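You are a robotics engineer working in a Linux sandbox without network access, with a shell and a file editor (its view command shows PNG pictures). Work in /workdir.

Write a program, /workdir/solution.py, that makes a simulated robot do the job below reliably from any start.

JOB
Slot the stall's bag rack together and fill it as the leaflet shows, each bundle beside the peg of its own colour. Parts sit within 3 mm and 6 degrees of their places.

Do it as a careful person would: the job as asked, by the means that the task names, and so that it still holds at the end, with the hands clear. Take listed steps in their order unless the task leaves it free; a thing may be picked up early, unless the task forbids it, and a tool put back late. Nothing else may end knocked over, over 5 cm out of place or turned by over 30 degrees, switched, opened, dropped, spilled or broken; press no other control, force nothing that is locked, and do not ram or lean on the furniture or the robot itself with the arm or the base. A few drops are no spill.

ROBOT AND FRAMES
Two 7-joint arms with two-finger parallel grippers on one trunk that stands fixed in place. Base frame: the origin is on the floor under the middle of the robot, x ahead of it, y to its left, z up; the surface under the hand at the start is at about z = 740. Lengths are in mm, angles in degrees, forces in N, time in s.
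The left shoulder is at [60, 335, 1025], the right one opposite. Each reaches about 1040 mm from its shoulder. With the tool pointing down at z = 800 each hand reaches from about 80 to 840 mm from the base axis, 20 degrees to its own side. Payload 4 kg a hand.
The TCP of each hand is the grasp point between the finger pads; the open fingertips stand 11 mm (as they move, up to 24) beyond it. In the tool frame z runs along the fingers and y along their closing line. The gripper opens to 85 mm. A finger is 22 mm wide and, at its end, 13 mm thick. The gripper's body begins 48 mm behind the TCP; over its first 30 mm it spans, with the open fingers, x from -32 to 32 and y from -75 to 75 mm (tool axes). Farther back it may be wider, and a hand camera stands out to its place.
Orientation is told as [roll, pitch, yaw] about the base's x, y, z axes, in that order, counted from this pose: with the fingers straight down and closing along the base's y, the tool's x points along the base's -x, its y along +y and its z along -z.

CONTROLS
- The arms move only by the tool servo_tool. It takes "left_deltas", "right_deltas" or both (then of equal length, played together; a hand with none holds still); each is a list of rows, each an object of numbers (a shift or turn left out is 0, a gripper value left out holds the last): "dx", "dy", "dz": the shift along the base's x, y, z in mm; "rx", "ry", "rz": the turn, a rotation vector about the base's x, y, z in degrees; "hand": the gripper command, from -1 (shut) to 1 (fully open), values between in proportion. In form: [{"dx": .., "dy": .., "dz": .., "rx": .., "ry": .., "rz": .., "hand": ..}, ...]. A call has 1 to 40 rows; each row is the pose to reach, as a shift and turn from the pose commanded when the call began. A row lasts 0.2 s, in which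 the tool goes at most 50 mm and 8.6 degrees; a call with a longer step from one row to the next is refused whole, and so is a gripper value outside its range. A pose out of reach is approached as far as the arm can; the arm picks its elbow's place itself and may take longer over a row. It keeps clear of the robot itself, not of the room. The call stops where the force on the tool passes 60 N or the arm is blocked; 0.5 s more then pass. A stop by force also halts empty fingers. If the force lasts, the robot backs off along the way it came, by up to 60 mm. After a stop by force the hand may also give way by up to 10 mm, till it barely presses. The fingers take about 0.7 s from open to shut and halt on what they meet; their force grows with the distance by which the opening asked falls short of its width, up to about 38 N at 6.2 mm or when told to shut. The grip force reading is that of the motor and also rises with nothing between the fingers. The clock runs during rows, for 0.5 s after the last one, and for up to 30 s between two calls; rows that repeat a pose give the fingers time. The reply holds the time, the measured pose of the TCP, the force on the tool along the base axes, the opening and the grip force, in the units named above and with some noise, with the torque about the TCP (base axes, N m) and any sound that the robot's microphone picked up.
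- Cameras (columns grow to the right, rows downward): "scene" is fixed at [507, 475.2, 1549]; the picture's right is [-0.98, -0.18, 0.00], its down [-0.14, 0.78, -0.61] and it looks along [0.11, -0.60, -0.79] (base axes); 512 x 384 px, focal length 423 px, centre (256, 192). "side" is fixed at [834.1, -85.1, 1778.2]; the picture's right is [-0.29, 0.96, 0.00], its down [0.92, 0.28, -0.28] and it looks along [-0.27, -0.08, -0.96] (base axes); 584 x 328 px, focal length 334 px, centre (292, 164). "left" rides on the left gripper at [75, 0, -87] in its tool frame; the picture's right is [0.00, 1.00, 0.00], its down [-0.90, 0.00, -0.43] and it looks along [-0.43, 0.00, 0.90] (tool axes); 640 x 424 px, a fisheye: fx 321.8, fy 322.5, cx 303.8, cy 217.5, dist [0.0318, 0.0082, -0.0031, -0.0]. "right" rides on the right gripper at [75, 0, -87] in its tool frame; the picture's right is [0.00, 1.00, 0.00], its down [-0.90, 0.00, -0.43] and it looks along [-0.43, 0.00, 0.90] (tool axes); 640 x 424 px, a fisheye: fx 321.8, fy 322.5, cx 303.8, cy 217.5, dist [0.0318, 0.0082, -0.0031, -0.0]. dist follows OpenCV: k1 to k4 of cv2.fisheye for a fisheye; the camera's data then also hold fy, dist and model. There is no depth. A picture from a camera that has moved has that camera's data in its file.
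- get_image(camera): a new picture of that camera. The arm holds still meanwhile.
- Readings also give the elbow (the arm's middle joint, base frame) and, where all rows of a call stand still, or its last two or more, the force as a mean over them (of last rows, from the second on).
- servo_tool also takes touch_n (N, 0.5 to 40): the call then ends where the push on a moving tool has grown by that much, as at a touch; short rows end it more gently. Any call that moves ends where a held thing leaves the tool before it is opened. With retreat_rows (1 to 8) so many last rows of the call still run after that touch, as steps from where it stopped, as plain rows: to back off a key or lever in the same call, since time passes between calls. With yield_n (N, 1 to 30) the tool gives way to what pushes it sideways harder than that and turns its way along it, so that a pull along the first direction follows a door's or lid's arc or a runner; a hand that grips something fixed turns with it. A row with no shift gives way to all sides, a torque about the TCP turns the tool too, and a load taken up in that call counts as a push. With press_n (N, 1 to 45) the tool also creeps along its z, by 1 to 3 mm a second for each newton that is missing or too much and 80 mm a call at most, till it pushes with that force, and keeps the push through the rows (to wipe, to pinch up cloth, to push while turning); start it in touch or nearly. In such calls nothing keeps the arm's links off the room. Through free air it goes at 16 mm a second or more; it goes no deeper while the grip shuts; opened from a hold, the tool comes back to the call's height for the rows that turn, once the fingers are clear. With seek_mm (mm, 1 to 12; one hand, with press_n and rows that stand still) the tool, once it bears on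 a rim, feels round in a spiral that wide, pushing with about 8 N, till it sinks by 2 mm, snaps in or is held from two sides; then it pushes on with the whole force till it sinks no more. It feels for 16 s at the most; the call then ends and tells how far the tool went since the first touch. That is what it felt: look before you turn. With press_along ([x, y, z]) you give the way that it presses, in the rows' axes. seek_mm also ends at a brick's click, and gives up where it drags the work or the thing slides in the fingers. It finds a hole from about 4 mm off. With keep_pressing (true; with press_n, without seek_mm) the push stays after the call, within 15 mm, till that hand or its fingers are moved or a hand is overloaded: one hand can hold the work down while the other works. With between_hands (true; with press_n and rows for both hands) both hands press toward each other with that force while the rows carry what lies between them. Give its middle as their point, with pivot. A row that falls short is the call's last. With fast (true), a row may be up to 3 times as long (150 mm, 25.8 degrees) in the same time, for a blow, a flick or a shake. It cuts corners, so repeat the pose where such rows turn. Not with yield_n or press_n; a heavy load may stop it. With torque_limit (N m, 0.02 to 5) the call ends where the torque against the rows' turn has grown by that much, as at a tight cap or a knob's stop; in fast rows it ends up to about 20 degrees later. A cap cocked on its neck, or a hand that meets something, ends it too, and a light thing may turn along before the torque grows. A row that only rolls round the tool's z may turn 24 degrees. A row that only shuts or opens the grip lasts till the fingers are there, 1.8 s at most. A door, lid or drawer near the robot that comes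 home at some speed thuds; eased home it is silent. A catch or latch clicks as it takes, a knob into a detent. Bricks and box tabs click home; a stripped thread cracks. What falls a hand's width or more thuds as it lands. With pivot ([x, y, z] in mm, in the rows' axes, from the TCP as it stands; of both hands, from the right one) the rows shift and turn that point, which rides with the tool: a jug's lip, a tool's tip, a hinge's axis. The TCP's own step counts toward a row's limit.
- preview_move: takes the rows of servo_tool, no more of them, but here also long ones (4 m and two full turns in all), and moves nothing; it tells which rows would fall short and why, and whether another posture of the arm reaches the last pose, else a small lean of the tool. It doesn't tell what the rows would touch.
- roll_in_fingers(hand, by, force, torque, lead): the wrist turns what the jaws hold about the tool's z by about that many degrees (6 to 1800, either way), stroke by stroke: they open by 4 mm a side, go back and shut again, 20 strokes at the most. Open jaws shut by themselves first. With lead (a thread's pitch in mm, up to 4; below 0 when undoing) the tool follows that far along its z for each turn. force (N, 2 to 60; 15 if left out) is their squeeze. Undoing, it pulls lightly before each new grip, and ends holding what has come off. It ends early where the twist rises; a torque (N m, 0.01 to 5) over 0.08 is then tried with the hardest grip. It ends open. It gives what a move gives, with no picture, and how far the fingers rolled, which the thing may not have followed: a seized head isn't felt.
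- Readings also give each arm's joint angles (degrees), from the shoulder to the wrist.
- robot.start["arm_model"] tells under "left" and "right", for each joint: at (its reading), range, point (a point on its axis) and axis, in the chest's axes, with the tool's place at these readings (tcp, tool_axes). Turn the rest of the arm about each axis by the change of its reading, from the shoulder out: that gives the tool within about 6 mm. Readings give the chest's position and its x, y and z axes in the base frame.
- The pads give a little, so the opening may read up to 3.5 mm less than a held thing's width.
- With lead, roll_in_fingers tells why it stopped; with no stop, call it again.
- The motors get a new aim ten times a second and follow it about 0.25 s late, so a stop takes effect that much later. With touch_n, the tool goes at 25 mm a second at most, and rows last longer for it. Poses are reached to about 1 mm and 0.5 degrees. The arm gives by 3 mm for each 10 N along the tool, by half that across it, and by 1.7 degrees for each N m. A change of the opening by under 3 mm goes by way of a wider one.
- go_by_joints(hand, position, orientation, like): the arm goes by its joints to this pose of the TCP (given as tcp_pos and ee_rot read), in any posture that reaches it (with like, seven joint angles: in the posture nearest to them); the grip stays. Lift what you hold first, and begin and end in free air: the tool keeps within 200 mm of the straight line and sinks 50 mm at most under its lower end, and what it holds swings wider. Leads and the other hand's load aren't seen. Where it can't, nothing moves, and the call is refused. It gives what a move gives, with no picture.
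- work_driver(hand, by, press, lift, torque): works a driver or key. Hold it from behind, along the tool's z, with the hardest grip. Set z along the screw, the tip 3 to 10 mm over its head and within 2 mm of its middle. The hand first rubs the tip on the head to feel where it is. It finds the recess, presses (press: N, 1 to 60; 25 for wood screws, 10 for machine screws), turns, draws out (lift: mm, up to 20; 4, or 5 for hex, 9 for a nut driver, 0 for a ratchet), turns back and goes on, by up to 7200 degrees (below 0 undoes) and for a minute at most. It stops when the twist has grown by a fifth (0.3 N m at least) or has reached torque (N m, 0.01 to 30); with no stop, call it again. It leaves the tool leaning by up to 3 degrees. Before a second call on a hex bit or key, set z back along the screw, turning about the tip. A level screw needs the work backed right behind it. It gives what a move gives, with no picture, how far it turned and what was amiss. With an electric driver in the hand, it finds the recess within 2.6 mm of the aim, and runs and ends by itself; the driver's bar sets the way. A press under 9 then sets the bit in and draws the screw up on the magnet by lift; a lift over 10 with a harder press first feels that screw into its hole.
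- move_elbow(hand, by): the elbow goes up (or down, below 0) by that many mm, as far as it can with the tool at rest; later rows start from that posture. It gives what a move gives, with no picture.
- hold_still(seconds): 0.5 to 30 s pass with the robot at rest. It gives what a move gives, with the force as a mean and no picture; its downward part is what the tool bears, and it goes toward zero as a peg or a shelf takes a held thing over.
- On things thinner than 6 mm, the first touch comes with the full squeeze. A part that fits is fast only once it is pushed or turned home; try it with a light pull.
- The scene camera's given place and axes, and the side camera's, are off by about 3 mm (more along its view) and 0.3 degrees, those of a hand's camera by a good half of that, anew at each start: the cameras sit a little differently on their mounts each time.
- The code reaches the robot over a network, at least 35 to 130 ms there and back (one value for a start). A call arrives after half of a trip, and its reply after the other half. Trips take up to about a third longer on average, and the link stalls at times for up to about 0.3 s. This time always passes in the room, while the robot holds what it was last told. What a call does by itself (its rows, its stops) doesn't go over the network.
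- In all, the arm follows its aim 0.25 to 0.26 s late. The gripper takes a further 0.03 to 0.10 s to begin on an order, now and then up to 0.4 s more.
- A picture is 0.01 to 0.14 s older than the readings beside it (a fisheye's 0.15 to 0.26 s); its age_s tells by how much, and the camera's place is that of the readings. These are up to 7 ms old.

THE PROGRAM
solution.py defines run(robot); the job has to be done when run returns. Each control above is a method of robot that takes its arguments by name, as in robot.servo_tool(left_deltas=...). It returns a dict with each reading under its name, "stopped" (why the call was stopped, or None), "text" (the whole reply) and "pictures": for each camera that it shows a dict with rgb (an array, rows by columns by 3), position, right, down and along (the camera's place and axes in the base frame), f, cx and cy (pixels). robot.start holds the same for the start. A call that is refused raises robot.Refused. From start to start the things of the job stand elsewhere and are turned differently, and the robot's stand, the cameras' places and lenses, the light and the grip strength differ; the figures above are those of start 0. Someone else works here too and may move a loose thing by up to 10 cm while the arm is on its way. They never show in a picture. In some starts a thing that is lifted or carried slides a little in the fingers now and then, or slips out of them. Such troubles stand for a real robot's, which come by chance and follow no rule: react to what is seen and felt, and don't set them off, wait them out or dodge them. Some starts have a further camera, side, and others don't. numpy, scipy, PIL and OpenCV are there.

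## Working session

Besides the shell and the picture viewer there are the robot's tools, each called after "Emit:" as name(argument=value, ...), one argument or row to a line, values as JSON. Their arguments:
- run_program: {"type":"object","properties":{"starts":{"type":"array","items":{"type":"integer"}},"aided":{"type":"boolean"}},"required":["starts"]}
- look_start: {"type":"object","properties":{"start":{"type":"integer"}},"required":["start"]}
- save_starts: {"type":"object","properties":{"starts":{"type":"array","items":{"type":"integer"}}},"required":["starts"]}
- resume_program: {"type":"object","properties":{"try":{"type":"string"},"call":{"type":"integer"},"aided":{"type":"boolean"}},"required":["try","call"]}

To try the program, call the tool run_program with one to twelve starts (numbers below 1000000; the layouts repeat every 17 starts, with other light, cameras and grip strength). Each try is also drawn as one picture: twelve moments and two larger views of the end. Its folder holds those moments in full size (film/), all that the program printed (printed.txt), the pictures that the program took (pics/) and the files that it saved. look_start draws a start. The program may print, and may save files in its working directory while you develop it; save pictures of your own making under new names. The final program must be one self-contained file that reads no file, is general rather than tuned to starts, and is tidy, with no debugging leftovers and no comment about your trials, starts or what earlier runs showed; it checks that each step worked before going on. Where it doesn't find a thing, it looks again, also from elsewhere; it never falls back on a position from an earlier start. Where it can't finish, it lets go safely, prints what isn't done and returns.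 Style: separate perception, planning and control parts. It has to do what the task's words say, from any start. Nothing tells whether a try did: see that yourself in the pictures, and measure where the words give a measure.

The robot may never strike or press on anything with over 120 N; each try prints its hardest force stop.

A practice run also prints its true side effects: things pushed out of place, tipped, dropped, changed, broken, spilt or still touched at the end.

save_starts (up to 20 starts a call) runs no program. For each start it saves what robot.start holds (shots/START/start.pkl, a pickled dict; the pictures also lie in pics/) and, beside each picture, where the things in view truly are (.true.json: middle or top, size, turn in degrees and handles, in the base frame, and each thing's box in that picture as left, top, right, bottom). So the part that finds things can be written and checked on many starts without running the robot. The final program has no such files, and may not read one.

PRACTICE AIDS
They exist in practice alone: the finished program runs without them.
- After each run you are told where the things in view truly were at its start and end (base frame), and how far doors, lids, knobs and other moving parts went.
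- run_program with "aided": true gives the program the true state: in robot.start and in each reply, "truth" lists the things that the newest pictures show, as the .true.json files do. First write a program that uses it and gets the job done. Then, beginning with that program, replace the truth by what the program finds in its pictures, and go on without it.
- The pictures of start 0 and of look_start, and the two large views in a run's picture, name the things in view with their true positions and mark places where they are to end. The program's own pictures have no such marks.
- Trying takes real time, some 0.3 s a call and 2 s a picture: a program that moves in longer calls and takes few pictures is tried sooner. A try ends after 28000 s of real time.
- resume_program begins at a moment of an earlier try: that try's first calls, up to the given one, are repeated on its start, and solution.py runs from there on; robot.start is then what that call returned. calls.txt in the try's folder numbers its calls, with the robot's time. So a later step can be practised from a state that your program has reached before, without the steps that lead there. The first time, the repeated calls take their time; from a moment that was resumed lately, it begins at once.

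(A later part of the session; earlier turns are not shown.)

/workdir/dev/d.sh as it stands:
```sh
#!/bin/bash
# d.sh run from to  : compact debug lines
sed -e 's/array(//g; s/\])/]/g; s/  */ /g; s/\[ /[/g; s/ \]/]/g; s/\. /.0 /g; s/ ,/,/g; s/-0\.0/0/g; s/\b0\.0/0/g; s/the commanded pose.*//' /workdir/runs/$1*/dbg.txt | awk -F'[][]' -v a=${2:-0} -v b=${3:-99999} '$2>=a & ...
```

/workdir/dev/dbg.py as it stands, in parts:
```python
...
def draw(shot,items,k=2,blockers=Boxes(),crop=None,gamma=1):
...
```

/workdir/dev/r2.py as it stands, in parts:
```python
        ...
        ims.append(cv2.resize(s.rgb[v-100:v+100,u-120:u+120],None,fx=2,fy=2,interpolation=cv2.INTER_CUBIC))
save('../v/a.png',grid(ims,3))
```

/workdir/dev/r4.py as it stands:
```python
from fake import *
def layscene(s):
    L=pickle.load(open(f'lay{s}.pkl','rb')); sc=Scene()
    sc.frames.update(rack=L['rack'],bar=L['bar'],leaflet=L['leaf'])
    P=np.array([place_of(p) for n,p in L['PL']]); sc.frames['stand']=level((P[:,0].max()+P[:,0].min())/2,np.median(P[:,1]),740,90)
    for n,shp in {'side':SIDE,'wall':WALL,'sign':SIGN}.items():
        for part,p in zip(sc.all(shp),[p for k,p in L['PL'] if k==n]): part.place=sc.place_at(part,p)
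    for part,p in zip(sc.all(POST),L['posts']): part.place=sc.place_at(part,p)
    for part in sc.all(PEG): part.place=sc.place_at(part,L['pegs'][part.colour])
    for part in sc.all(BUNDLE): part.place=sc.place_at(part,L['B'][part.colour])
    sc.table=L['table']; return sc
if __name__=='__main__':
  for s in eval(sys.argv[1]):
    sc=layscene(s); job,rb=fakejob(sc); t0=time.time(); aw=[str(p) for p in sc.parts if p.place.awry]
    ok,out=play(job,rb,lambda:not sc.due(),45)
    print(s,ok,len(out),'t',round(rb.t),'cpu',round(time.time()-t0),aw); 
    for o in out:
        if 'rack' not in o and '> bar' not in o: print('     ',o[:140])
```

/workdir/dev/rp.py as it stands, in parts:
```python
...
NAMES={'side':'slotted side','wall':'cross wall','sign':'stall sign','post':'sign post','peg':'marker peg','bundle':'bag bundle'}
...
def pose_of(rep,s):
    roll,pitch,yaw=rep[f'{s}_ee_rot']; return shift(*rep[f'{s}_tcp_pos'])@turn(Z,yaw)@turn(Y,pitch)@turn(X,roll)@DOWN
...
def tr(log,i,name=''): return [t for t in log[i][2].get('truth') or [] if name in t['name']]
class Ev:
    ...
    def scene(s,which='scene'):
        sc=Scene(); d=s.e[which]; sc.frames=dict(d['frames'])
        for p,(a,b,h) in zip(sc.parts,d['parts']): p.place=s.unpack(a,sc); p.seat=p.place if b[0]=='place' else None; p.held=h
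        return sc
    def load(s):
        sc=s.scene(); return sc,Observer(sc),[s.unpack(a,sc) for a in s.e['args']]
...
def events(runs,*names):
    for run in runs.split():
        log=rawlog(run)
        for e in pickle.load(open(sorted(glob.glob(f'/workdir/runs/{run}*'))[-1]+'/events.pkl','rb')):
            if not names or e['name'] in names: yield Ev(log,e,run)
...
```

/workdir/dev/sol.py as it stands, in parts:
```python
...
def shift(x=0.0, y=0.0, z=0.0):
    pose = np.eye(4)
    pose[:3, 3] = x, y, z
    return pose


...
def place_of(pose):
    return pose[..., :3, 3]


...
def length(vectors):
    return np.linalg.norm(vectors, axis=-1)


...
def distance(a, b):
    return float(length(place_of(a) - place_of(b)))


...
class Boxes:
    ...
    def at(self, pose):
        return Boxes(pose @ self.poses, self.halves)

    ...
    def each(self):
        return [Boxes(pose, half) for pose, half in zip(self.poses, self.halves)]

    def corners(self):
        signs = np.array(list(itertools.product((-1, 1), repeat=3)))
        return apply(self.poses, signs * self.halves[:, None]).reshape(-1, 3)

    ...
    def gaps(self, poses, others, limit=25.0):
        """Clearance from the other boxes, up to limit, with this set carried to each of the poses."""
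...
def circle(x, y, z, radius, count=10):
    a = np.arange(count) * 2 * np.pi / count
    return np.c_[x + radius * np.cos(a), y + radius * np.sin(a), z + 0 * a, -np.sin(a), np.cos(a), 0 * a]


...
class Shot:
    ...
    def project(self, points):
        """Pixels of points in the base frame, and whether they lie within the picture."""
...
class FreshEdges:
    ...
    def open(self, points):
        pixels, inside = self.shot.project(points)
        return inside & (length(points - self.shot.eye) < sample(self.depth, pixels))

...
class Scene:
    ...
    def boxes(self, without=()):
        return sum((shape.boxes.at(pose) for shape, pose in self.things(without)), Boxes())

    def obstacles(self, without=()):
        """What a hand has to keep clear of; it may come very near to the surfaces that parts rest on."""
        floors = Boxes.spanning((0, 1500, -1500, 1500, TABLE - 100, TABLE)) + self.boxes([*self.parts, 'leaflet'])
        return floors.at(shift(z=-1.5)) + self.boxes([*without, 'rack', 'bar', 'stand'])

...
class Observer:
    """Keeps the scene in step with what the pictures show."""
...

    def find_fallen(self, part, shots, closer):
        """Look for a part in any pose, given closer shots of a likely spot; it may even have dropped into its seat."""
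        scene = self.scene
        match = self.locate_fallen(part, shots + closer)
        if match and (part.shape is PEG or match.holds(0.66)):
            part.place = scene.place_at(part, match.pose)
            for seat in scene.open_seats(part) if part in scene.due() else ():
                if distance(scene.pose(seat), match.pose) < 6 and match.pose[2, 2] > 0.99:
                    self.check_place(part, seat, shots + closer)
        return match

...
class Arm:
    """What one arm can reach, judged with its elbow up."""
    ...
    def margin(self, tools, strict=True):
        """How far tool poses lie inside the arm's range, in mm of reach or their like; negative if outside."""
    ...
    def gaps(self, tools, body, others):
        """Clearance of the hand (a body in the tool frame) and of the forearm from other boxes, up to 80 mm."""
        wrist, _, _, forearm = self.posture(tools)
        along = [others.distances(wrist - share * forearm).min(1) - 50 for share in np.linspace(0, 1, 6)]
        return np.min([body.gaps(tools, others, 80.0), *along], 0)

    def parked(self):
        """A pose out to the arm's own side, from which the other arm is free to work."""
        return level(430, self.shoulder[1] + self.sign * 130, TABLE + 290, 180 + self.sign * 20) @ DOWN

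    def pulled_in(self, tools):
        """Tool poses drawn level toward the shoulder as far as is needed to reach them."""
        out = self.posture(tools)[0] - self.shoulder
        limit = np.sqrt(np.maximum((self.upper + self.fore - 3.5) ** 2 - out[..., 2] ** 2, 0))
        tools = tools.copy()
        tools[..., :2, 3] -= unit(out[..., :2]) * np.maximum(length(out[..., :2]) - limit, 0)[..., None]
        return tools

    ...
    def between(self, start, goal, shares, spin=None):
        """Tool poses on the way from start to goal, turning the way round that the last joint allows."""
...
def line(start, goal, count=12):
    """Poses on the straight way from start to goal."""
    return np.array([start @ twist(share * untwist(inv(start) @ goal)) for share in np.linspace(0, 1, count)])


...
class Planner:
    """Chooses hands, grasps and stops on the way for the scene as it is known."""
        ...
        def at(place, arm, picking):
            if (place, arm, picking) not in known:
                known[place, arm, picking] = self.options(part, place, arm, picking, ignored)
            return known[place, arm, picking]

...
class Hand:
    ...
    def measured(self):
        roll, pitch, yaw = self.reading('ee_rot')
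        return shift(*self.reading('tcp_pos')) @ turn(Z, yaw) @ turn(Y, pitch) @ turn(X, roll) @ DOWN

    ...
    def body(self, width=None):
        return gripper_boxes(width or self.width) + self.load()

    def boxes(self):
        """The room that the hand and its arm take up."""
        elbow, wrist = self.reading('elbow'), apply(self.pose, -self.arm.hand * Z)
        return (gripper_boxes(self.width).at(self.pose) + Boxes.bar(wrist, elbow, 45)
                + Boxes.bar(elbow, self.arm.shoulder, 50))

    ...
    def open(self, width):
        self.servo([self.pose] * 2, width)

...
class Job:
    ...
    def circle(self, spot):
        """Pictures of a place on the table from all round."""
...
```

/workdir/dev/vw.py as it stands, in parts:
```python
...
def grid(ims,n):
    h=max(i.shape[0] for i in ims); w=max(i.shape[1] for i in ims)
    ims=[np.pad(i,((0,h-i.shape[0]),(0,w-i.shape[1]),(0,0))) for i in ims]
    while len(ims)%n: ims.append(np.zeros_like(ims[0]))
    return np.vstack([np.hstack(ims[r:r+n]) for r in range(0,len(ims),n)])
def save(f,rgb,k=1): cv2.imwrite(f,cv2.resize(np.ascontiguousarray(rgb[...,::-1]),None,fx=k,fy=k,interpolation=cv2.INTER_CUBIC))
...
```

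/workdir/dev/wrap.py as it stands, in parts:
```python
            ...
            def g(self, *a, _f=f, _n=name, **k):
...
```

```bash
cd /workdir/dev; W=190 ./d.sh 016_start54 | grep -v -E 'register|in hand|change|short|verify|home' | tail -60
```

```text
[56] confirm wall (0.79, 394, [0, 0.5, 0.5, 0.1, -0.1, -0.1])
[56] confirm wall (0.68, 387, [-0.1, 1.4, 0.4, 2.4, 0, -0.2])
[56] confirm wall (0.66, 419, [-0.7, 0.6, 0.3, 1.2, 0.1, -0.1])
[56] confirm red peg (0.85, 139, [-0.1, -0.3, -0.2, 0, 0, 0.])
[56] confirm green peg (0.72, 87, [0.5, 2.6, -0.2, 0, 0, 0.])
[56] confirm purple peg (0.81, 159, [-0.5, -0.2, -0.2, 0, 0, 0.])
[56] confirm orange peg (0.85, 151, [0, -0.5, -0.3, 0, 0, 0.])
[56] confirm post (0.64, 309, [0.1, 0.2, -0.1, 0, 0.1, -0.6])
[56] confirm post (0.57, 300, [0.7, 0.3, -0.1, 0.3, -0.2, 0.2])
[56] confirm sign (0.73, 423, [0, 2.8, 0.3, 1.5, 0, -0.7])
[56] confirm red bundle (0.77, 723, [0.9, -0.9, -0.5, 0, 0, 0.])
[56] confirm green bundle (0.71, 718, [1.6, -1.1, -0.4, 0, -0.2, -0.2])
[56] confirm purple bundle (0.71, 620, [0.4, -0.8, -0.9, 0.2, 0, 0.])
[56] confirm orange bundle (0.76, 798, [1.3, 0.4, -0.4, -0.1, 0.1, 0.1])
[56] missing ['side'] ['table', 'rack', 'leaflet', 'bar', 'stand']
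[56] fallen (24, 0.52, [639, 342, 751], 102) (20, 0.47, [641, 342, 758], 98) (19, 0.49, [641, 342, 764], 79) (8, 0.42, [641, 342, 764], 101)
[68] fallen (169, 0.73, [631, 342, 785], 40) (105, 0.63, [632, 342, 783], 43) (85, 0.6, [633, 342, 787], 43) (49, 0.55, [631, 342, 785], 140)
[68] FOUND side ([631., 342., 785.], [0, 0.64, 0.77], 'table', True, 56)
[68] MOVE side left pick None pad [-102.0 0 -20.] [0.6 0 -0.8] 19 t 163.8
[70] confirm side (0.76, 109, [-0.3, -0.1, 0, 0.8, -0.1, -0.9])
[73] sounded [-0.6 0.2 3.4 0 -0.2 -0.1] 0.6
[75] width 5.8
[78] examine side 84 (0.75, 12, [-11.0, 1.0, -72.5, 0.8, 42.1, 0.5]) (0.55, 77, [-17.4, -1.9, 70.7, -0.1, -42.1, -1.2])
[78] MOVE side right pick offer ('rack', [88.0, 0, 20.0], 0) pad [-24.0 0 8.] [0 0 -1.] 25 t 201.6
[79] Setback: no clear way for the left hand
[80] examine side 1 (0.5, 12, [0.2, 0, 0, 0, 0, -0.]) (0.49, 68, [-5.9, -1.1, -5.9, -1.1, 0.1, -0.4])
[80] MOVE side right pick offer ('rack', [88.0, 0, 20.0], 0) pad [24.0 0 8.] [0 0 -1.] 27 t 206.6
[81] Setback: no clear way for the left hand
[82] examine side 1 (0.69, 13, [0, 0.1, 0, 0.1, 0.1, 0.1]) (0.53, 74, [-2.9, -0.9, 1.4, -1.1, -0.1, -0.3])
[82] MOVE side right pick offer ('rack', [88.0, 0, 20.0], 0) pad [-25.0 0 8.] [-0.3 0 -0.9] 29 t 208.4
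[83] Setback: no clear way for the left hand
[84] examine side 1 (0.62, 13, [0, 0, 0, 0.1, 0.1, 0.1]) (0.51, 67, [-4.4, -1.0, -5.9, -1.1, 0.2, -0.2])
[84] MOVE side right pick offer ('rack', [88.0, 0, 20.0], 0) pad [-23.0 0 8.] [0.3 0 -0.9] 29 t 210.2
[85] Setback: no clear way for the left hand
[86] examine side 1 (0.62, 13, [0, -2.4, -0.1, -1.3, 0, -1.6]) (0.51, 67, [-4.4, -0.9, -5.7, -1.1, 0.3, -0.2])
[86] MOVE side right pick offer ('rack', [88.0, 0, 20.0], 0) pad [25.0 0 8.] [0.5 0 -0.9] 30 t 212.0
[87] Setback: no clear way for the left hand
[88] examine side 1 (0.85, 27, [0, -1.4, 0, 1.1, 0.1, -0.8]) (0.43, 58, [-4.4, 1.4, -5.9, 0.9, 0.2, 0.8])
[88] MOVE side right pick offer ('rack', [88.0, 0, 20.0], 0) pad [23.0 0 8.] [-0.5 0 -0.9] 31 t 213.8
[89] Setback: no clear way for the left hand
[90] examine side 0 (0.87, 30, [-3.0, 0, -1.6, 0, 0, -0.]) (0.47, 62, [0, 0, 0, -0.1, 0, 0.])
[90] MOVE side right pick offer ('rack', [88.0, 0, 20.0], 0) pad [0 0 8.] [0 0 -1.] 31 t 215.6
[91] Setback: no clear way for the left hand
[92] examine side 2 (0.89, 27, [-2.4, 0, 1.7, 0.1, -2.1, 0.]) (0.46, 67, [-7.0, 0, 0, -0.1, 1.8, 0.])
[92] MOVE side right pick offer ('rack', [88.0, 0, 20.0], 0) pad [-23.0 0 8.] [0.5 0 -0.9] 33 t 217.4
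[93] Setback: no clear way for the left hand
[94] examine side 8 (0.87, 31, [1.0, 0, -6.7, -0.2, 3.9, -0.1]) (0.51, 68, [3.0, 0, 6.5, -0.2, -4.2, 0.])
[94] MOVE side right pick offer ('rack', [88.0, 0, 20.0], 0) pad [-25.0 0 8.] [-0.5 0 -0.9] 33 t 219.3
[95] Setback: no clear way for the left hand
[96] examine side 0 (0.84, 31, [-0.2, 0, 0, 0, 0, -0.]) (0.53, 73, [-2.9, 0, 1.4, 0, 0, -0.])
[96] MOVE side right pick offer ('rack', [88.0, 0, 20.0], 0) pad [24.0 0 8.] [-0.2 0 -1.] 34 t 221.2
[97] Setback: no clear way for the left hand
[98] examine side 0 (0.87, 31, [-0.4, 0, -0.2, 0, 0, -0.]) (0.47, 70, [-1.2, 0, 1.1, 0.1, -0.3, -0.1])
[98] MOVE side right pick offer ('rack', [88.0, 0, 20.0], 0) pad [1.0 0 8.] [0.5 0 -0.9] 35 t 223.1
[99] Setback: no clear way for the left hand
[100] examine side 0 (0.87, 31, [-0.1, 0, 0.1, 0, 0, 0.]) (0.49, 71, [-1.3, 0, 1.2, 0.1, -0.3, -0.1])
[100] MOVE side right pick offer ('rack', [88.0, 0, 20.0], 0) pad [-1.0 0 8.] [-0.5 0 -0.9] 36 t 225.1
[101] Setback: no clear way for the left hand
[102] Not done: ['side', 'side', 'wall', 'wall', 'wall', 'wall', 'wall', 'red peg', 'green peg', 'purple peg', 'orange peg', 'post', 'post', 'sign', 'red bundle', 'green bundle', 'purple bun
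[102] real 281 cpu 66 calls 103
```

```bash
cd /workdir/dev; W=170 ./d.sh 016_start40 | grep -v -E 'register|in hand|change|short|verify|home|confirm|examine' | tail -90
```

```text
[32] width 18.9
[33] PLAN 2 [('side', 0, 0.8), ('side', 1, 0.35), ('wall', 0, 0.45), ('wall', 2, 0.7)]
[35] servo right [1.0 -0.7 0.8 0 -0.1 0.1] [0.4 0 -1.] stopped in row 11 (right hand): the held thing left the tool; 
[35] LOST purple peg width 0 at [636.0 -67.0 836.]
[35] Setback: the purple peg slipped out
[60] missing [] ['table', 'rack', 'leaflet', 'bar', 'stand']
[60] MOVE side left pick None pad [0 0 22.] [0 0 -1.] 2 t 135.8
[65] sounded [-0.1 -0.8 3.8 0 -0.1 0.] 0.6
[67] width 6.1
[68] servo left [0 0.5 -0.4 0 0 0.] [1.0 -0.1 -0.2] stopped in row 9 (left hand): the held thing left the tool; 
[70] LOST side width 0.1 at [710.0 176.0 958.]
[70] Setback: the side slipped out
[95] missing ['side'] ['table', 'rack', 'leaflet', 'bar', 'stand']
[95] fallen (136, 0.85, [711, 175, 779], 0) (79, 0.73, [711, 174, 779], 180) (55, 0.66, [718, 174, 780], 14) (35, 0.6, [700, 175, 780], 19)
[103] fallen (256, 0.85, [711, 175, 779], 0) (254, 0.84, [711, 175, 779], 0) (154, 0.73, [711, 175, 779], 180) (152, 0.73, [711, 175, 780], 180)
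[103] FOUND side ([711., 175., 779.], [-0., -0., 1.], 'stand', False, 16)
[103] MOVE side left pick None pad [25.0 0 22.] [0 0 -1.] 4 t 252.6
[108] sounded [-0.7 0.1 3.0 0.2 -0.1 0.1] 0.6
[110] width 5.9
[115] MOVE side left ('rack', [-88.0, 0, 20.0], 0) pad [25.0 0 19.] [0 0 -1.] 0 t 288.3
[127] servo left [-2.5 -5.7 14.0 -1.1 -0.1 0.3] [0.3 0 0.3] stopped in row 3 (left hand): it sank and bears again, or is held from two sides; the comm
[127] sought -0.2 [-1.0 4.2 -0.2]
[134] MOVE side left pick None pad [50.0 0 31.] [-0.4 0 -0.9] 10 t 324.8
[139] sounded [0.4 0.1 3.4 0 -0.2 0.2] 0.6
[141] width 5.8
[147] MOVE side right pick offer ('rack', [88.0, 0, 20.0], 0) pad [-24.0 0 8.] [0.2 0 -1.] 26 t 367.1
[156] taken 6.0 [0.2 -0.4 0.3 -0.2 -0.1 0.1] [-1.6 -1.1 -0.2]
[176] MOVE wall right pick ('rack', [0, 96.0, 32.0], 0) pad [-22.0 0 24.] [0.2 0 -1.] 11 t 420.6
[182] width 6.0
[185] DROPPED wall row 5
[185] LOST wall width 0.2 at [663.0 -8.0 929.]
[185] Setback: the wall slipped out
[209] missing ['wall'] ['table', 'rack', 'leaflet', 'bar', 'stand']
[209] fallen (35, 0.87, [596, 3, 743], 93) (35, 0.81, [593, 3, 744], 89) (35, 0.69, [627, 152, 793], 15) (18, 0.61, [627, 152, 793], 165)
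[221] fallen (25, 0.42, [418, 312, 745], 97) (24, 0.42, [418, 312, 745], 83) (22, 0.38, [638, 174, 776], 11) (11, 0.38, [638, 170, 778], 168)
[232] fallen (83, 0.91, [588, 3, 742], 87) (67, 0.85, [587, 3, 743], 92) (14, 0.38, [656, 151, 791], 61) (10, 0.49, [674, 177, 774], 2)
[232] FOUND wall ([588., 3., 742.], [0, -1.0, 05], 'table', True, 70)
[232] MOVE wall right pick ('rack', [0, 96.0, 32.0], 0) pad [-22.0 0 24.] [0.2 0 -1.] 11 t 558.3
[237] width 5.9
[256] MOVE wall left pick ('rack', [0, 48.0, 32.0], 0) pad [-22.0 0 6.] [0.2 0 -1.] 7 t 614.1
[264] width 6.2
[285] MOVE wall left pick ('rack', [0, 0, 32.0], 0) pad [-22.0 0 24.] [0 0 -1.] 8 t 667.7
[291] width 20.8
[292] servo left [0 4.7 -4.0 -2.3 0 -0.1] [0.3 0.3 0.4] 
[293] Setback: the wall could not be lifted
[317] missing [] ['table', 'rack', 'leaflet', 'bar', 'stand']
[317] MOVE wall left pick ('rack', [0, 0, 32.0], 0) pad [-22.0 0 24.] [0 0 -1.] 8 t 732.1
[323] width 6.1
[326] DROPPED wall row 22
[326] LOST wall width 0 at [624.0 0 936.]
[326] Setback: the wall slipped out
[350] missing ['wall', 'purple peg'] ['table', 'rack', 'leaflet', 'bar', 'stand']
[350] fallen (70, 0.75, [604, 21, 826], 98) (49, 0.7, [604, 21, 826], 82) (31, 0.66, [609, 152, 783], 43) (10, 0.5, [609, 152, 782], 137)
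[363] fallen (266, 0.83, [604, 21, 824], 94) (179, 0.75, [604, 21, 824], 87) (38, 0.47, [606, 20, 816], 119) (35, 0.52, [607, 152, 784], 37)
[363] FOUND wall ([604., 21., 824.], [07, 1.0, 06], 'table', True, 14)
[372] FOUND purple peg ([677., 53., 759.], [-0.85, 0, 0.53], 'table', False, 0)
[372] MOVE wall left pick None pad [-76.0 -6.0 0.] [0 -1.0 0.] 10 t 884.5
[377] sounded [-1.4 -0.2 5.9 0.1 0 0.2] 2.7
[379] width 64.2
[384] MOVE wall right pick offer ('rack', [0, 0, 32.0], 0) pad [-22.0 0 6.] [0 0 -1.] 30 t 914.4
[391] taken 6.0 [-1.4 -0.2 -1.5 0.1 0 0.] [0.6 -0.6 -0.2]
[411] MOVE wall left pick ('rack', [0, -48.0, 32.0], 0) pad [22.0 0 6.] [0 0 -1.] 8 t 964.1
[420] Setback: the fingers met something on their way to the wall
[444] missing [] ['table', 'rack', 'leaflet', 'bar', 'stand']
[444] MOVE wall left pick ('rack', [0, -48.0, 32.0], 0) pad [-22.0 0 6.] [0.2 0 -1.] 9 t 1018.0
[453] Setback: the fingers met something on their way to the wall
[477] missing [] ['table', 'rack', 'leaflet', 'bar', 'stand']
[477] MOVE wall right pick ('rack', [0, -48.0, 32.0], 0) pad [-22.0 0 6.] [0.2 0 -1.] 10 t 1081.8
[487] Setback: the fingers met something on their way to the wall
[511] missing [] ['table', 'rack', 'leaflet', 'bar', 'stand']
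[511] MOVE wall left pick ('rack', [0, -48.0, 32.0], 0) pad [0 0 6.] [-0.2 0 -1.] 11 t 1152.8
[519] Setback: the fingers met something on their way to the wall
[544] missing [] ['table', 'rack', 'leaflet', 'bar', 'stand']
[544] MOVE wall right pick ('rack', [0, -48.0, 32.0], 0) pad [22.0 0 6.] [-0.2 0 -1.] 12 t 1216.6
[553] Setback: the fingers met something on their way to the wall
[577] missing [] ['table', 'rack', 'leaflet', 'bar', 'stand']
[577] MOVE wall left pick ('rack', [0, -48.0, 32.0], 0) pad [-22.0 0 6.] [-0.2 0 -1.] 12 t 1284.1
[585] Setback: the fingers met something on their way to the wall
[610] missing [] ['table', 'rack', 'leaflet', 'bar', 'stand']
[610] MOVE wall right pick ('rack', [0, -48.0, 32.0], 0) pad [-23.0 0 16.] [-0.5 0 -0.9] 13 t 1347.6
[619] Setback: the fingers met something on their way to the wall
[643] missing [] ['table', 'rack', 'leaflet', 'bar', 'stand']
[643] MOVE wall left pick ('rack', [0, -48.0, 32.0], 0) pad [22.0 0 24.] [0 0 -1.] 13 t 1416.2
[648] servo left [-1.5 -3.3 -3.7 1.8 0.1 0.] [-10.0 1.6 10.2] 
[648] width 21.4
[649] servo left [-0.2 -5.3 -5.8 2.4 0.1 0.] [0 0.5 -0.9] 
[650] servo left [1.5 7.4 7.4 -2.9 -0.1 -0.] [0.6 0.8 0.2] 
[650] Setback: the wall could not be lifted
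[652] Not done: ['wall', 'wall', 'red peg', 'green peg', 'purple peg', 'orange peg', 'post', 'post', 'sign', 'red bundle', 'green bundle', 'purple bundle', 'orange bundle
[652] real 1642 cpu 302 calls 653
```

```bash
cd /workdir/dev; for s in 51 53; do W=150 ./d.sh 016_start$s | grep -E 'MOVE|FOUND|NO RESCUE|GIVEN|Setback|OFF|DROPPED' ; echo; done; cat dbg.py
```

```text
[25] MOVE side right pick ('rack', [88.0, 0, 20.0], 0) pad [-24.0 0 26.] [0.2 0 -1.] 11 t 53.8
[35] DROPPED side row 8
[35] Setback: the side slipped out
[70] FOUND side ([665., 11., 792.], [-0.19, -0.9, -0.39], 'table', True, 60)
[70] MOVE side right pick ('rack', [88.0, 0, 20.0], 0) pad [-23.0 0 26.] [0.3 0 -0.9] 15 t 177.1
[93] MOVE side left pick None pad [-73.0 3.0 -0.] [0.4 0.9 0.] 16 t 230.0
[95] Setback: the side is not where it was
[127] FOUND side ([689., 11., 764.], [0, -1.0, 03], 'table', True, 3)
[127] NO RESCUE side
[127] MOVE wall right pick ('rack', [0, 96.0, 32.0], 0) pad [-22.0 0 21.] [0 0 -1.] 9 t 310.0
[137] DROPPED wall row 18
[137] Setback: the wall slipped out
[174] FOUND wall ([598., -54., 768.], [04, -1.0, 01], 'table', True, 7)
[174] MOVE wall left pick None pad [38.0 -2.0 0.] [0 1.0 -0.] 14 t 434.9
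[187] MOVE wall right pick offer ('rack', [0, 96.0, 32.0], 0) pad [22.0 0 6.] [-0.2 0 -1.] 28 t 483.1
[216] Setback: the wall is not where it was put
[250] FOUND wall ([663., -131., 794.], [0., 0., 1.], 'rack', False, 54)
[250] MOVE wall right pick ('rack', [0, 48.0, 32.0], 0) pad [-22.0 0 24.] [0 0 -1.] 10 t 622.3
[260] DROPPED wall row 6
[260] Setback: the wall slipped out
[294] FOUND wall ([626., -149., 809.], [0.31, -0.86, 0.4], 'table', True, 64)
[294] MOVE wall right pick None pad [38.0 -2.0 0.] [0 1.0 -0.] 16 t 739.0
[306] MOVE wall left pick offer ('rack', [0, 48.0, 32.0], 0) pad [-22.0 0 6.] [0.2 0 -1.] 33 t 781.2
[336] MOVE wall left pick ('rack', [0, 0, 32.0], 0) pad [-22.0 0 6.] [0.2 0 -1.] 7 t 841.1
[349] DROPPED wall row 3
[349] Setback: the wall slipped out
[385] FOUND wall ([493., 93., 764.], [0, 1.0, 02], 'table', True, 0)
[385] MOVE wall left pick None pad [38.0 -6.0 -0.] [0 -1.0 -0.] 11 t 943.5
[398] MOVE wall right pick offer ('rack', [0, 0, 32.0], 0) pad [-22.0 0 6.] [0.2 0 -1.] 31 t 990.1

[22] FOUND orange peg None
[22] MOVE side right pick ('rack', [88.0, 0, 20.0], 0) pad [-24.0 0 23.] [0 0 -1.] 9 t 40.0
[32] DROPPED side row 11
[32] Setback: the side slipped out
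[68] FOUND side ([477., -92., 765.], [-0., -1., 0.], 'table', True, 1)
[81] FOUND orange peg ([444., -427., 764.], [0., 0., 1.], 'table', False, 0)
[81] MOVE side left pick None pad [38.0 0 0.] [0 1.0 -0.] 17 t 198.1
[93] MOVE side right pick offer ('rack', [88.0, 0, 20.0], 0) pad [-23.0 0 8.] [0.5 0 -0.9] 28 t 234.1
[120] MOVE side left pick ('rack', [-88.0, 0, 20.0], 0) pad [-24.0 0 26.] [0 0 -1.] 7 t 280.4
[144] MOVE wall left pick ('rack', [0, 96.0, 32.0], 0) pad [-22.0 0 21.] [0 0 -1.] 8 t 322.3
[152] DROPPED wall row 1
[152] Setback: the wall slipped out
[192] FOUND wall ([399., 126., 778.], [0., -0., 1.], 'stand', False, 15)
[192] MOVE wall left pick ('rack', [0, 96.0, 32.0], 0) pad [-22.0 0 21.] [0 0 -1.] 8 t 435.9
[216] MOVE wall left pick ('rack', [0, 48.0, 32.0], 0) pad [-22.0 0 24.] [0 0 -1.] 9 t 493.3
[227] DROPPED wall row 16
[227] Setback: the wall slipped out
[263] FOUND wall ([454., 5., 767.], [0, -0.57, 0.82], 'table', True, 70)
[263] MOVE wall left pick ('rack', [0, 48.0, 32.0], 0) pad [-22.0 0 24.] [0 0 -1.] 9 t 605.2
[290] MOVE wall left pick ('rack', [0, 0, 32.0], 0) pad [-22.0 0 24.] [-0.2 0 -1.] 10 t 680.1
[301] DROPPED wall row 9
[301] Setback: the wall slipped out
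[336] FOUND wall ([464., -59., 815.], [0.21, 0, 0.98], 'table', True, 54)
[348] FOUND wall ([453., 17., 759.], [0, -0.81, 0.59], 'table', True, 70)
[348] MOVE wall right pick None pad [0 0 20.] [0 0 -1.] 0 t 824.9
[363] MOVE wall right ('rack', [0, 0, 32.0], 0) pad [1.0 0 17.] [0 0 -1.] 3 t 875.4
[379] MOVE wall right pick ('rack', [0, -48.0, 32.0], 0) pad [-22.0 0 6.] [-0.2 0 -1.] 8 t 898.4
[443] Setback: the wall does not go in
[444] MOVE wall right ('stand', [0, 60.0, 38.0], 0) pad [-24.0 0 5.] [0.2 0 -1.] 1 t 1068.5
[480] OFF wall [-3.9 0.5 0.6 -0.2 0.2 0.1]
[480] Setback: the wall does not sit right
[480] MOVE wall left pick ('rack', [0, -48.0, 32.0], 0) pad [22.0 0 6.] [0 0 -1.] 8 t 1163.2
[508] NO RESCUE wall
[508] MOVE red peg right pick ('rack', [122.0, 72.0, 10.0], 0) pad [0 0 5.] [0.2 0 -1.] 4 t 1214.7

import sys; sys.path.insert(0,'/workdir/dev')
from sol import *
import sol, pickle, json, glob, time
from vw import grid, save, load
np.set_printoptions(precision=2,suppress=True,linewidth=200)
def draw(shot,items,k=2,blockers=Boxes(),crop=None,gamma=1):
    im=cv2.resize((255*(shot.rgb/255)**gamma).astype(np.uint8),None,fx=k,fy=k,interpolation=cv2.INTER_CUBIC)
    for it in items:
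        shape,pose=it[:2]; col=it[2] if len(it)>2 else (0,255,255)
        l=edges_in_sight(shape,pose,shot,blockers)
        if not len(l): continue
        p,n,_=shot.edge_normals(apply(pose,l[:,:3]),l[:,3:]@pose[:3,:3].T)
        for a,b in zip((p+.5)*k-.5,n):
            t=np.array([b[1],-b[0]])*1.5
            cv2.line(im,tuple(((a-t)*16).astype(int)),tuple(((a+t)*16).astype(int)),col,1,cv2.LINE_AA,4)
    if crop: im=im[int(crop[2]*k):int(crop[3]*k),int(crop[0]*k):int(crop[1]*k)]
    return im
def start(s): return pickle.load(open(f'/workdir/shots/{s}/start.pkl','rb'))
def truth(s):
    T={}
    for f in sorted(glob.glob(f'/workdir/shots/{s}/pics/*.true.json')):
        for t in json.load(open(f))['things']: T[(t['name'],tuple(t['centre']))]=t
    return list(T.values())
```

```bash
cd /workdir/dev; cat > w1.py <<'E'
from rp import *
# w1.py run index : show closest shots of awry parts at a find_fallen event
run,idx=sys.argv[1],int(sys.argv[2])
ev=[e for e in events(run,'find_fallen') if e.i==idx][-1]
sc,ob,(part,shots,closer)=ev.load(); after=ev.scene('after'); p=after.parts[sc.parts.index(part)]
pose=after.pose(p.place) if p.place else None; print(pose)
ims=[]
for sh in closer[:6]:
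    u,v=sh.project(place_of(pose))[0]; u=np.clip(u,160,480); v=np.clip(v,120,304)
    ims.append(cv2.resize(draw(sh,[(p.shape,pose)],k=1.5,blockers=sc.boxes([part]),crop=(u-160,u+160,v-120,v+120),gamma=.8),(480,360)))
save('../v/a.png',grid(ims,3))
for t in tr(ev.log,idx,NAMES[p.shape.name]): print(t['centre'],t['tilt'])
E
OMP_NUM_THREADS=1 python3 w1.py 016_start53 348; cp ../v/a.png ../v/b.png;  OMP_NUM_THREADS=1 python3 w1.py 016_start51 127
```

```text
[[ -1.    -0.     0.   453.19]
 [ -0.    -0.59  -0.81  17.11]
 [  0.    -0.81   0.59 758.88]
 [  0.     0.     0.     1.  ]]
[559.0, -114.0, 794.0] 0
[397.0, 145.0, 778.0] 6
[463.0, -60.0, 815.0] 12
[512.0, -114.0, 794.0] 0
[453.0, 18.0, 760.0] 55
[[  0.24   0.03   0.97 689.03]
 [ -0.97   0.01   0.24  10.88]
 [ -0.    -1.     0.03 763.59]
 [  0.     0.     0.     1.  ]]
[689.0, 11.0, 765.0] 90
[568.0, -212.0, 782.0] 0
```

View /workdir/v/b.png

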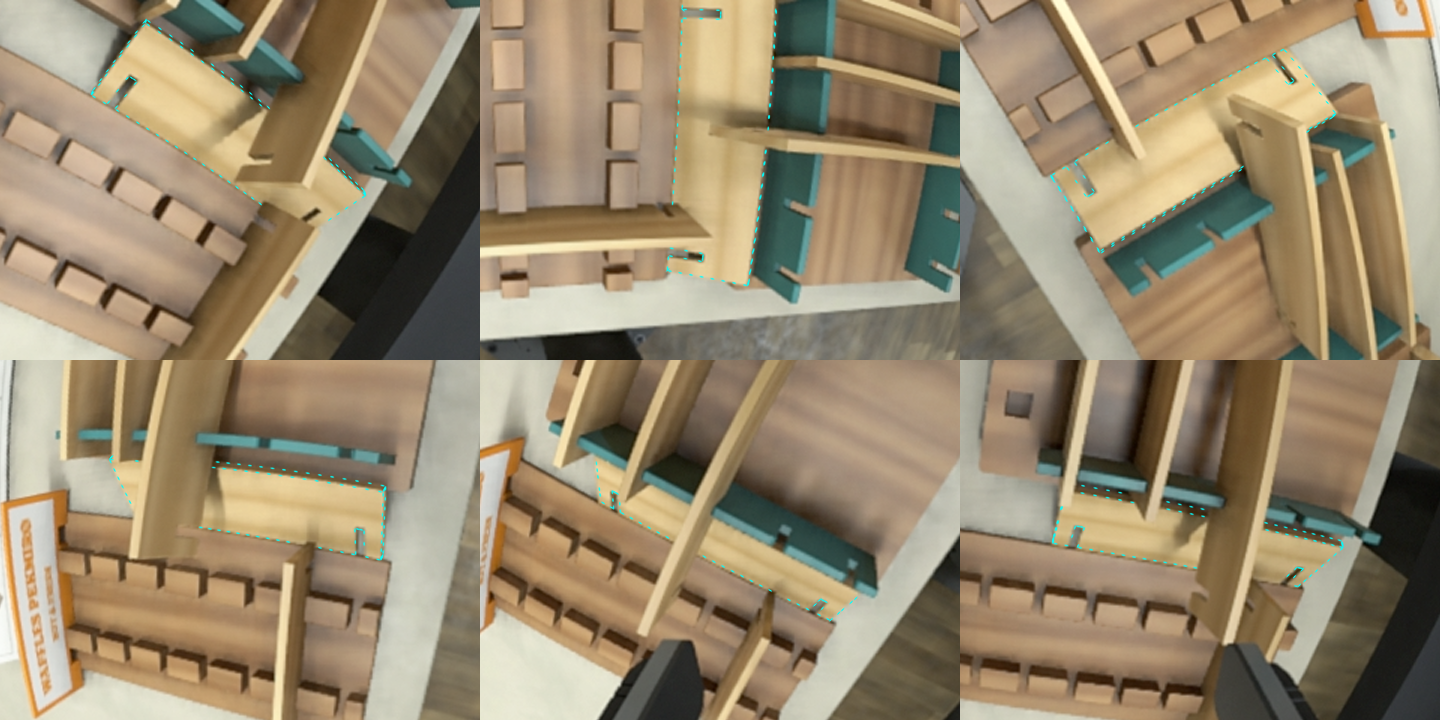

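View /workdir/v/a.png

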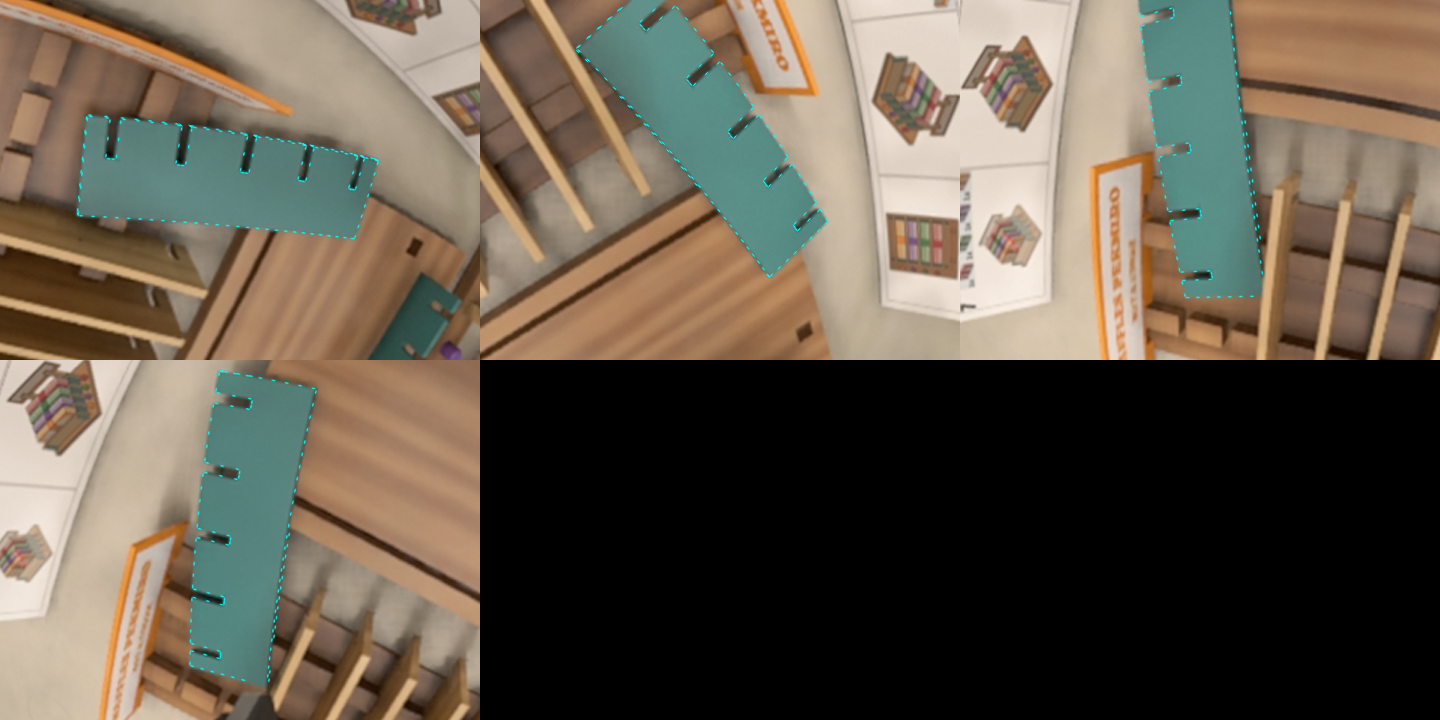

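```bash
cd /workdir/runs; ls | tr '\n' ' '; echo; for d in */; do if [ -f $d/dbg.txt ]; then awk -v d=$d '/DROPPED/{dr=1} /left the tool/{lt=$0} /LOST/{ if(!dr) {print d, $0, "|", substr(lt, index(lt,"stopped"), 18)}; dr=0; lt=""}' $d/dbg.txt; fi; done | cut -c1-140
```

```text
002_start0 003_start0 004_start0 005_start1 005_start2 006_start0 006_start3 006_start4 006_start5 006_start6 006_start7 006_start8 006_start9 007_start10 007_start11 007_start12 007_start13 007_start14 007_start15 007_start16 008_start0 009_start0 009_start12 009_start5 010_start0 010_start12 010_start13 010_start2 010_start3 010_start5 011_start18 011_start19 011_start21 011_start23 011_start24 011_start25 011_start26 011_start27 011_start28 011_start31 011_start32 011_start33 012_start24 013_start5 014_start5 015_start34 015_start36 015_start37 015_start38 015_start39 015_start44 015_start47 016_start40 016_start51 016_start53 016_start54 016_start56 
010_start13/ [230] LOST green peg width 0.2 at [ 365. -166.  897.] | stopped in row 7 (
010_start2/ [31] LOST side width 0.0 at [ 491. -201.  877.] | stopped in row 21 
010_start3/ [965] LOST sign width 0.0 at [596. 323. 878.] | 
011_start31/ [149] LOST purple peg width 0.3 at [463. -25. 821.] | stopped in row 11 
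015_start44/ [591] LOST post width 0.0 at [ 669. -168.  895.] | stopped in row 8 (
016_start40/ [35] LOST purple peg width 0.0 at [636. -67. 836.] | stopped in row 11 
016_start40/ [70] LOST side width 0.1 at [710. 176. 958.] | stopped in row 9 (
016_start56/ [55] LOST side width 0.3 at [549. 251. 845.] | stopped in row 9 (
016_start56/ [146] LOST side width 0.1 at [512. 184. 977.] | stopped in row 15 
```

```bash
cd /workdir/dev; cat > w2.py <<'E'
from r4 import *
def topview(sc,k=0.42,extra=[]):
    im=np.full((int(800*k),int(1300*k),3),60,np.uint8); P=lambda p:np.c_[(560-p[:,1])*k,(980-p[:,0])*k].astype(np.int32)
    pts,room=sc.table
    for u,v in P(pts[room>0]): cv2.circle(im,(int(u),int(v)),1,(200,200,200),-1)
    cols={'teal':(0,140,140),'wood':(220,180,100),'red':(220,30,30),'green':(30,180,30),'purple':(150,50,200),'orange':(255,140,0)}
    items=[(s,sc.frames[n],(130,90,60)) for n,s in sc.FIXTURES.items() if n in sc.frames]+[(p.shape,sc.pose(p.place),cols[p.colour]) for p in sc.parts if p.place]+extra
    for s,pose,c in items:
        for b in s.boxes.at(pose).each():
            h=cv2.convexHull(P(b.corners())); cv2.fillPoly(im,[h],c); cv2.polylines(im,[h],True,(0,0,0),1)
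    return im
if __name__=='__main__':
    ims=[]
    for s in (0,1,2,3,4,6,9,13,15):
        im=topview(layscene(s)); cv2.putText(im,str(s),(5,20),0,.7,(255,255,0),2); ims.append(im)
    save('../v/a.png',grid(ims,3))
E
OMP_NUM_THREADS=1 python3 w2.py; python3 - <<'E'
from r4 import *
am=eval(open('arm_model0.txt').read()); a=Arm('left',am['left'],np.array([0,0,1025.])); print(a.upper,a.fore,a.hand,a.shoulder)
E
```

```text
420.7286417633103 314.3999204834505 309.50008077543373 [  60.  330. 1025.]
```

View /workdir/v/a.png

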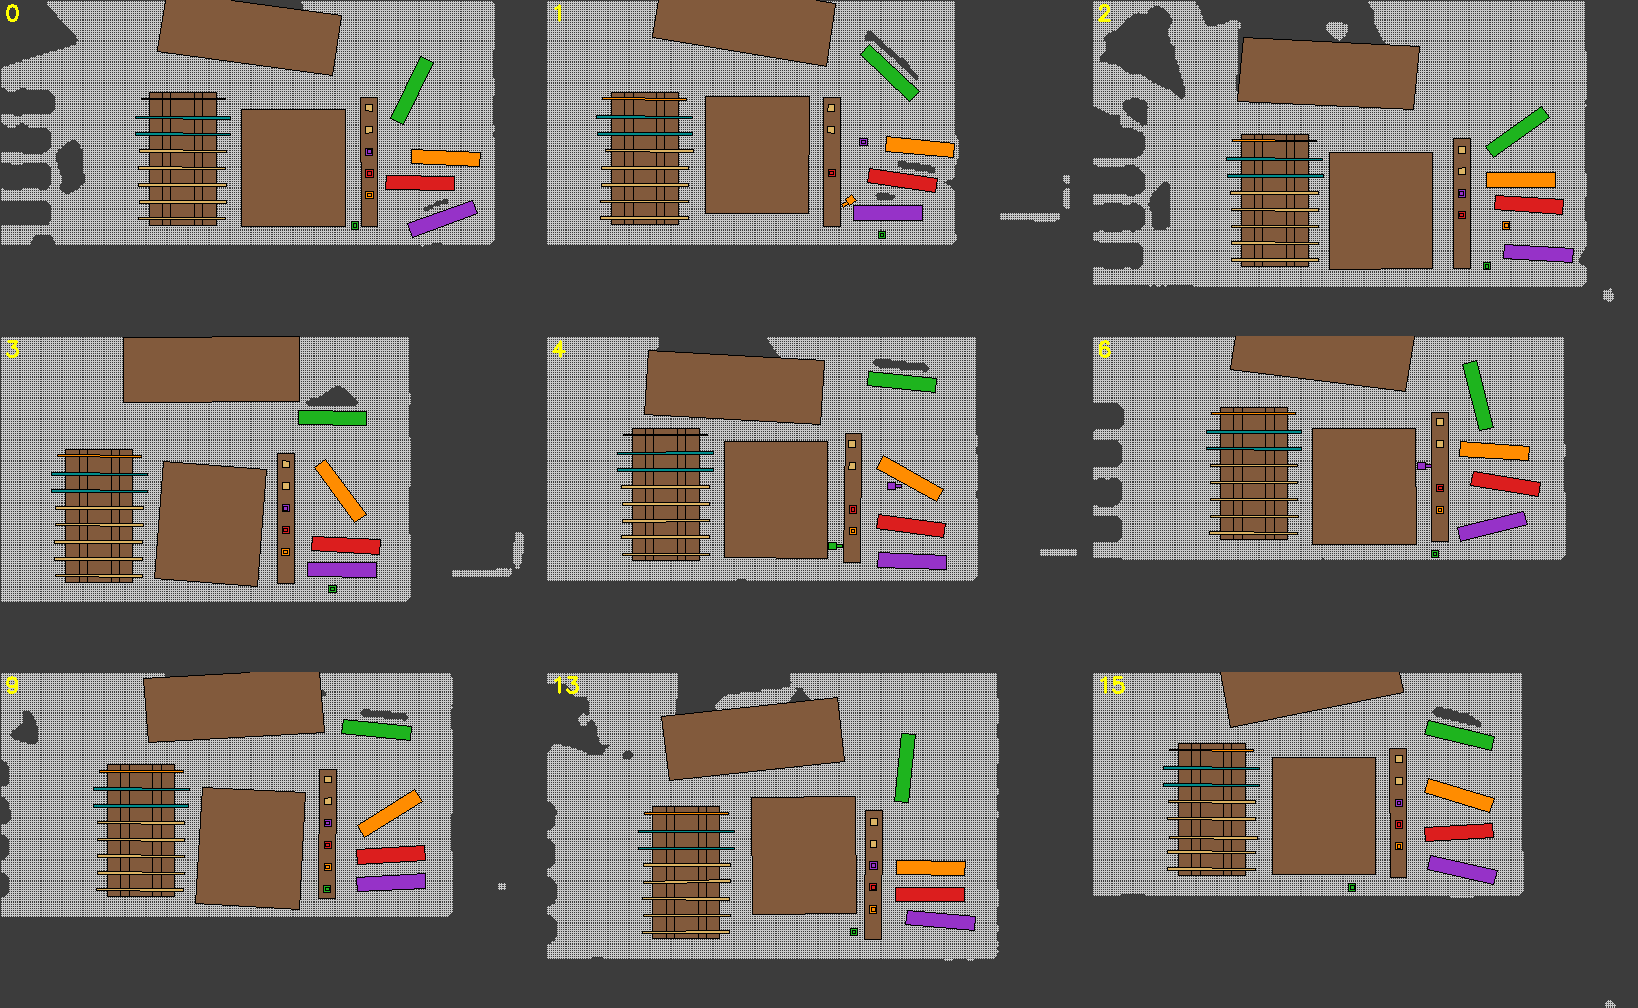

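View /workdir/start0/pics/000_scene.png

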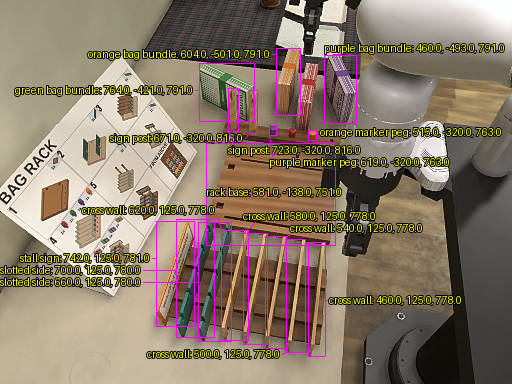

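```bash
cd /workdir/dev; cat > jb.py <<'E'
from rp import *
class Still:
    class Refused(Exception): pass
    def __init__(s,start): s.start=start
def jobat(run,i):
    """job with hands as read at call i and the scene of the last event before it"""
    evs=[e for e in events(run) if e.i<=i]; log=evs[0].log
    job=Job(Still(log[0][2])); sc=evs[-1].scene('after') if 'after' in evs[-1].e else evs[-1].scene()
    job.scene=sc; job.observer=Observer(sc); job.planner=Planner(sc,[job.left.arm,job.right.arm])
    k=max(j for j in range(i+1) if log[j][0]!='get_image')
    for h in job.hands: h.readings=log[k][2]; h.pose=h.measured()
    try: sc.table=pickle.load(open(f'lay{int(run.split("start")[1])%17}.pkl','rb'))['table']
    except Exception: pass
    for e in evs[::-1]:
        if e.name in('examine','in_hand') and sc.parts[e.e['args'][0][1]].held:
            tool,grip=e.e['args'][1][1],e.e['args'][2][1]; p=sc.parts[e.e['args'][0][1]]
            h=min([h for h in job.hands if h.width<75] or job.hands,key=lambda h:distance(h.pose,tool)); h.part,h.grip,h.span=p,grip,h.width; break
    return job,log
def why(job,hand,goal,opening=None):
    arm,start,other=hand.arm,hand.pose,hand.other; body=hand.body(opening); obstacles=job.scene.obstacles(); oa=other.boxes()+other.load().at(other.pose)
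    ends=np.array([start,goal]); ce,apart=body.gaps(ends,obstacles),min(40.0,arm.gaps(ends[:1],body,oa)[0]-5); reach=length(body.corners()[:,:2]).max()
    print('clear ends',ce,'apart',apart,'goal gap',arm.gaps(ends[1:],body,oa),'margins',arm.margin(ends),'spin',hand.spin)
    for height in np.arange(min(start[2,3],goal[2,3]),1140,45.0):
        a,b=(shift(z=max(height-e[2,3],0))@e for e in ends); across=arm.between(a,b,np.linspace(0,1,41),hand.spin)
        path=np.concatenate([arm.pulled_in(l) for l in (line(start,a,8),across,line(b,goal,8))]); needed=np.full(len(path),24.0)
        for e,c in zip(ends,ce): needed=np.minimum(needed,c-1+0.4*(length(place_of(path-e)[:,:2])+reach*length(path[:,:3,0]-e[:3,0])))
        s=body.gaps(path,obstacles)-needed; m=arm.margin(path[8:-8],strict=False); g=arm.gaps(path,body,oa)
        print(round(height),'slack %.0f@%d margin %.0f@%d gap %.0f@%d'%(s.min(),s.argmin(),m.min(),m.argmin()+8,g.min(),g.argmin()))
E
cat > w3.py <<'E'
from jb import *
job,log=jobat('016_start56',196); print(job.left.part, place_of(job.right.pose), place_of(job.left.pose))
why(job,job.right,pose_of(log[198][2],'right'),30.)
job,log=jobat('016_start56',204); print(job.left.part, place_of(job.right.pose), place_of(job.left.pose))
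why(job,job.right,job.right.arm.parked())
job,log=jobat('016_start54',80); print(job.left.part, place_of(job.right.pose), place_of(job.left.pose),job.left.grip)
why(job,job.left,job.left.arm.parked())
print(tr(log,78,'side'),tr(log,80,'side'))
E
OMP_NUM_THREADS=1 python3 w3.py
```

```text
side [471.5 -84.6 958.9] [ 487.1   24.5 1026.7]
clear ends [25. 25.] apart 40.0 goal gap [72.34] margins [101.5  109.43] spin 25.6
959 slack 1@0 margin 102@8 gap 17@29
1004 slack 1@0 margin 85@8 gap 21@25
1049 slack 1@0 margin 69@8 gap 27@11
1094 slack 1@0 margin 51@8 gap 30@6
1139 slack 1@0 margin 33@8 gap 28@4
side [ 414.7  163.1 1125.4] [ 430.8  458.8 1029.8]
clear ends [25. 25.] apart -28.769061566454752 goal gap [80.] margins [-106.33  119.93] spin -150.5
1030 slack 1@0 margin -18@8 gap -24@0
1075 slack 1@0 margin -18@8 gap -24@0
1120 slack 1@0 margin -18@8 gap -24@0
side [ 430.7 -463.1 1031.1] [651.8 215.7 935.6] [[ -0.14  -0.01  -0.99 -35.38]
 [  0.01   1.    -0.01   1.03]
 [  0.99  -0.01  -0.14 109.95]
 [  0.     0.     0.     1.  ]]
clear ends [-16.8  15.5] apart 40.0 goal gap [80.] margins [ 24.05 119.55] spin -63.9
936 slack -40@18 margin 24@8 gap 80@0
981 slack -34@25 margin 6@8 gap 80@0
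1026 slack -25@33 margin -17@8 gap 80@0
1071 slack 1@56 margin -34@8 gap 80@0
1116 slack 1@56 margin -43@8 gap 80@0
[{'name': 'slotted side', 'centre': [627.0, 344.0, 787.0], 'size': [228.0, 6.0, 68.0], 'yaw': -90.0, 'tilt': 33, 'foot_top_z': [757.0, 817.0]}, {'name': 'slotted side', 'centre': [650.0, 324.0, 895.0], 'size': [228.0, 6.0, 68.0], 'yaw': -90.0, 'tilt': 10, 'foot_top_z': [844.0, 946.0]}] [{'name': 'slotted side', 'centre': [627.0, 344.0, 787.0], 'size': [228.0, 6.0, 68.0], 'yaw': -90.0, 'tilt': 33, 'foot_top_z': [757.0, 817.0]}, {'name': 'slotted side', 'centre': [650.0, 324.0, 895.0], 'size': [228.0, 6.0, 68.0], 'yaw': -90.0, 'tilt': 10, 'foot_top_z': [844.0, 946.0]}]
```

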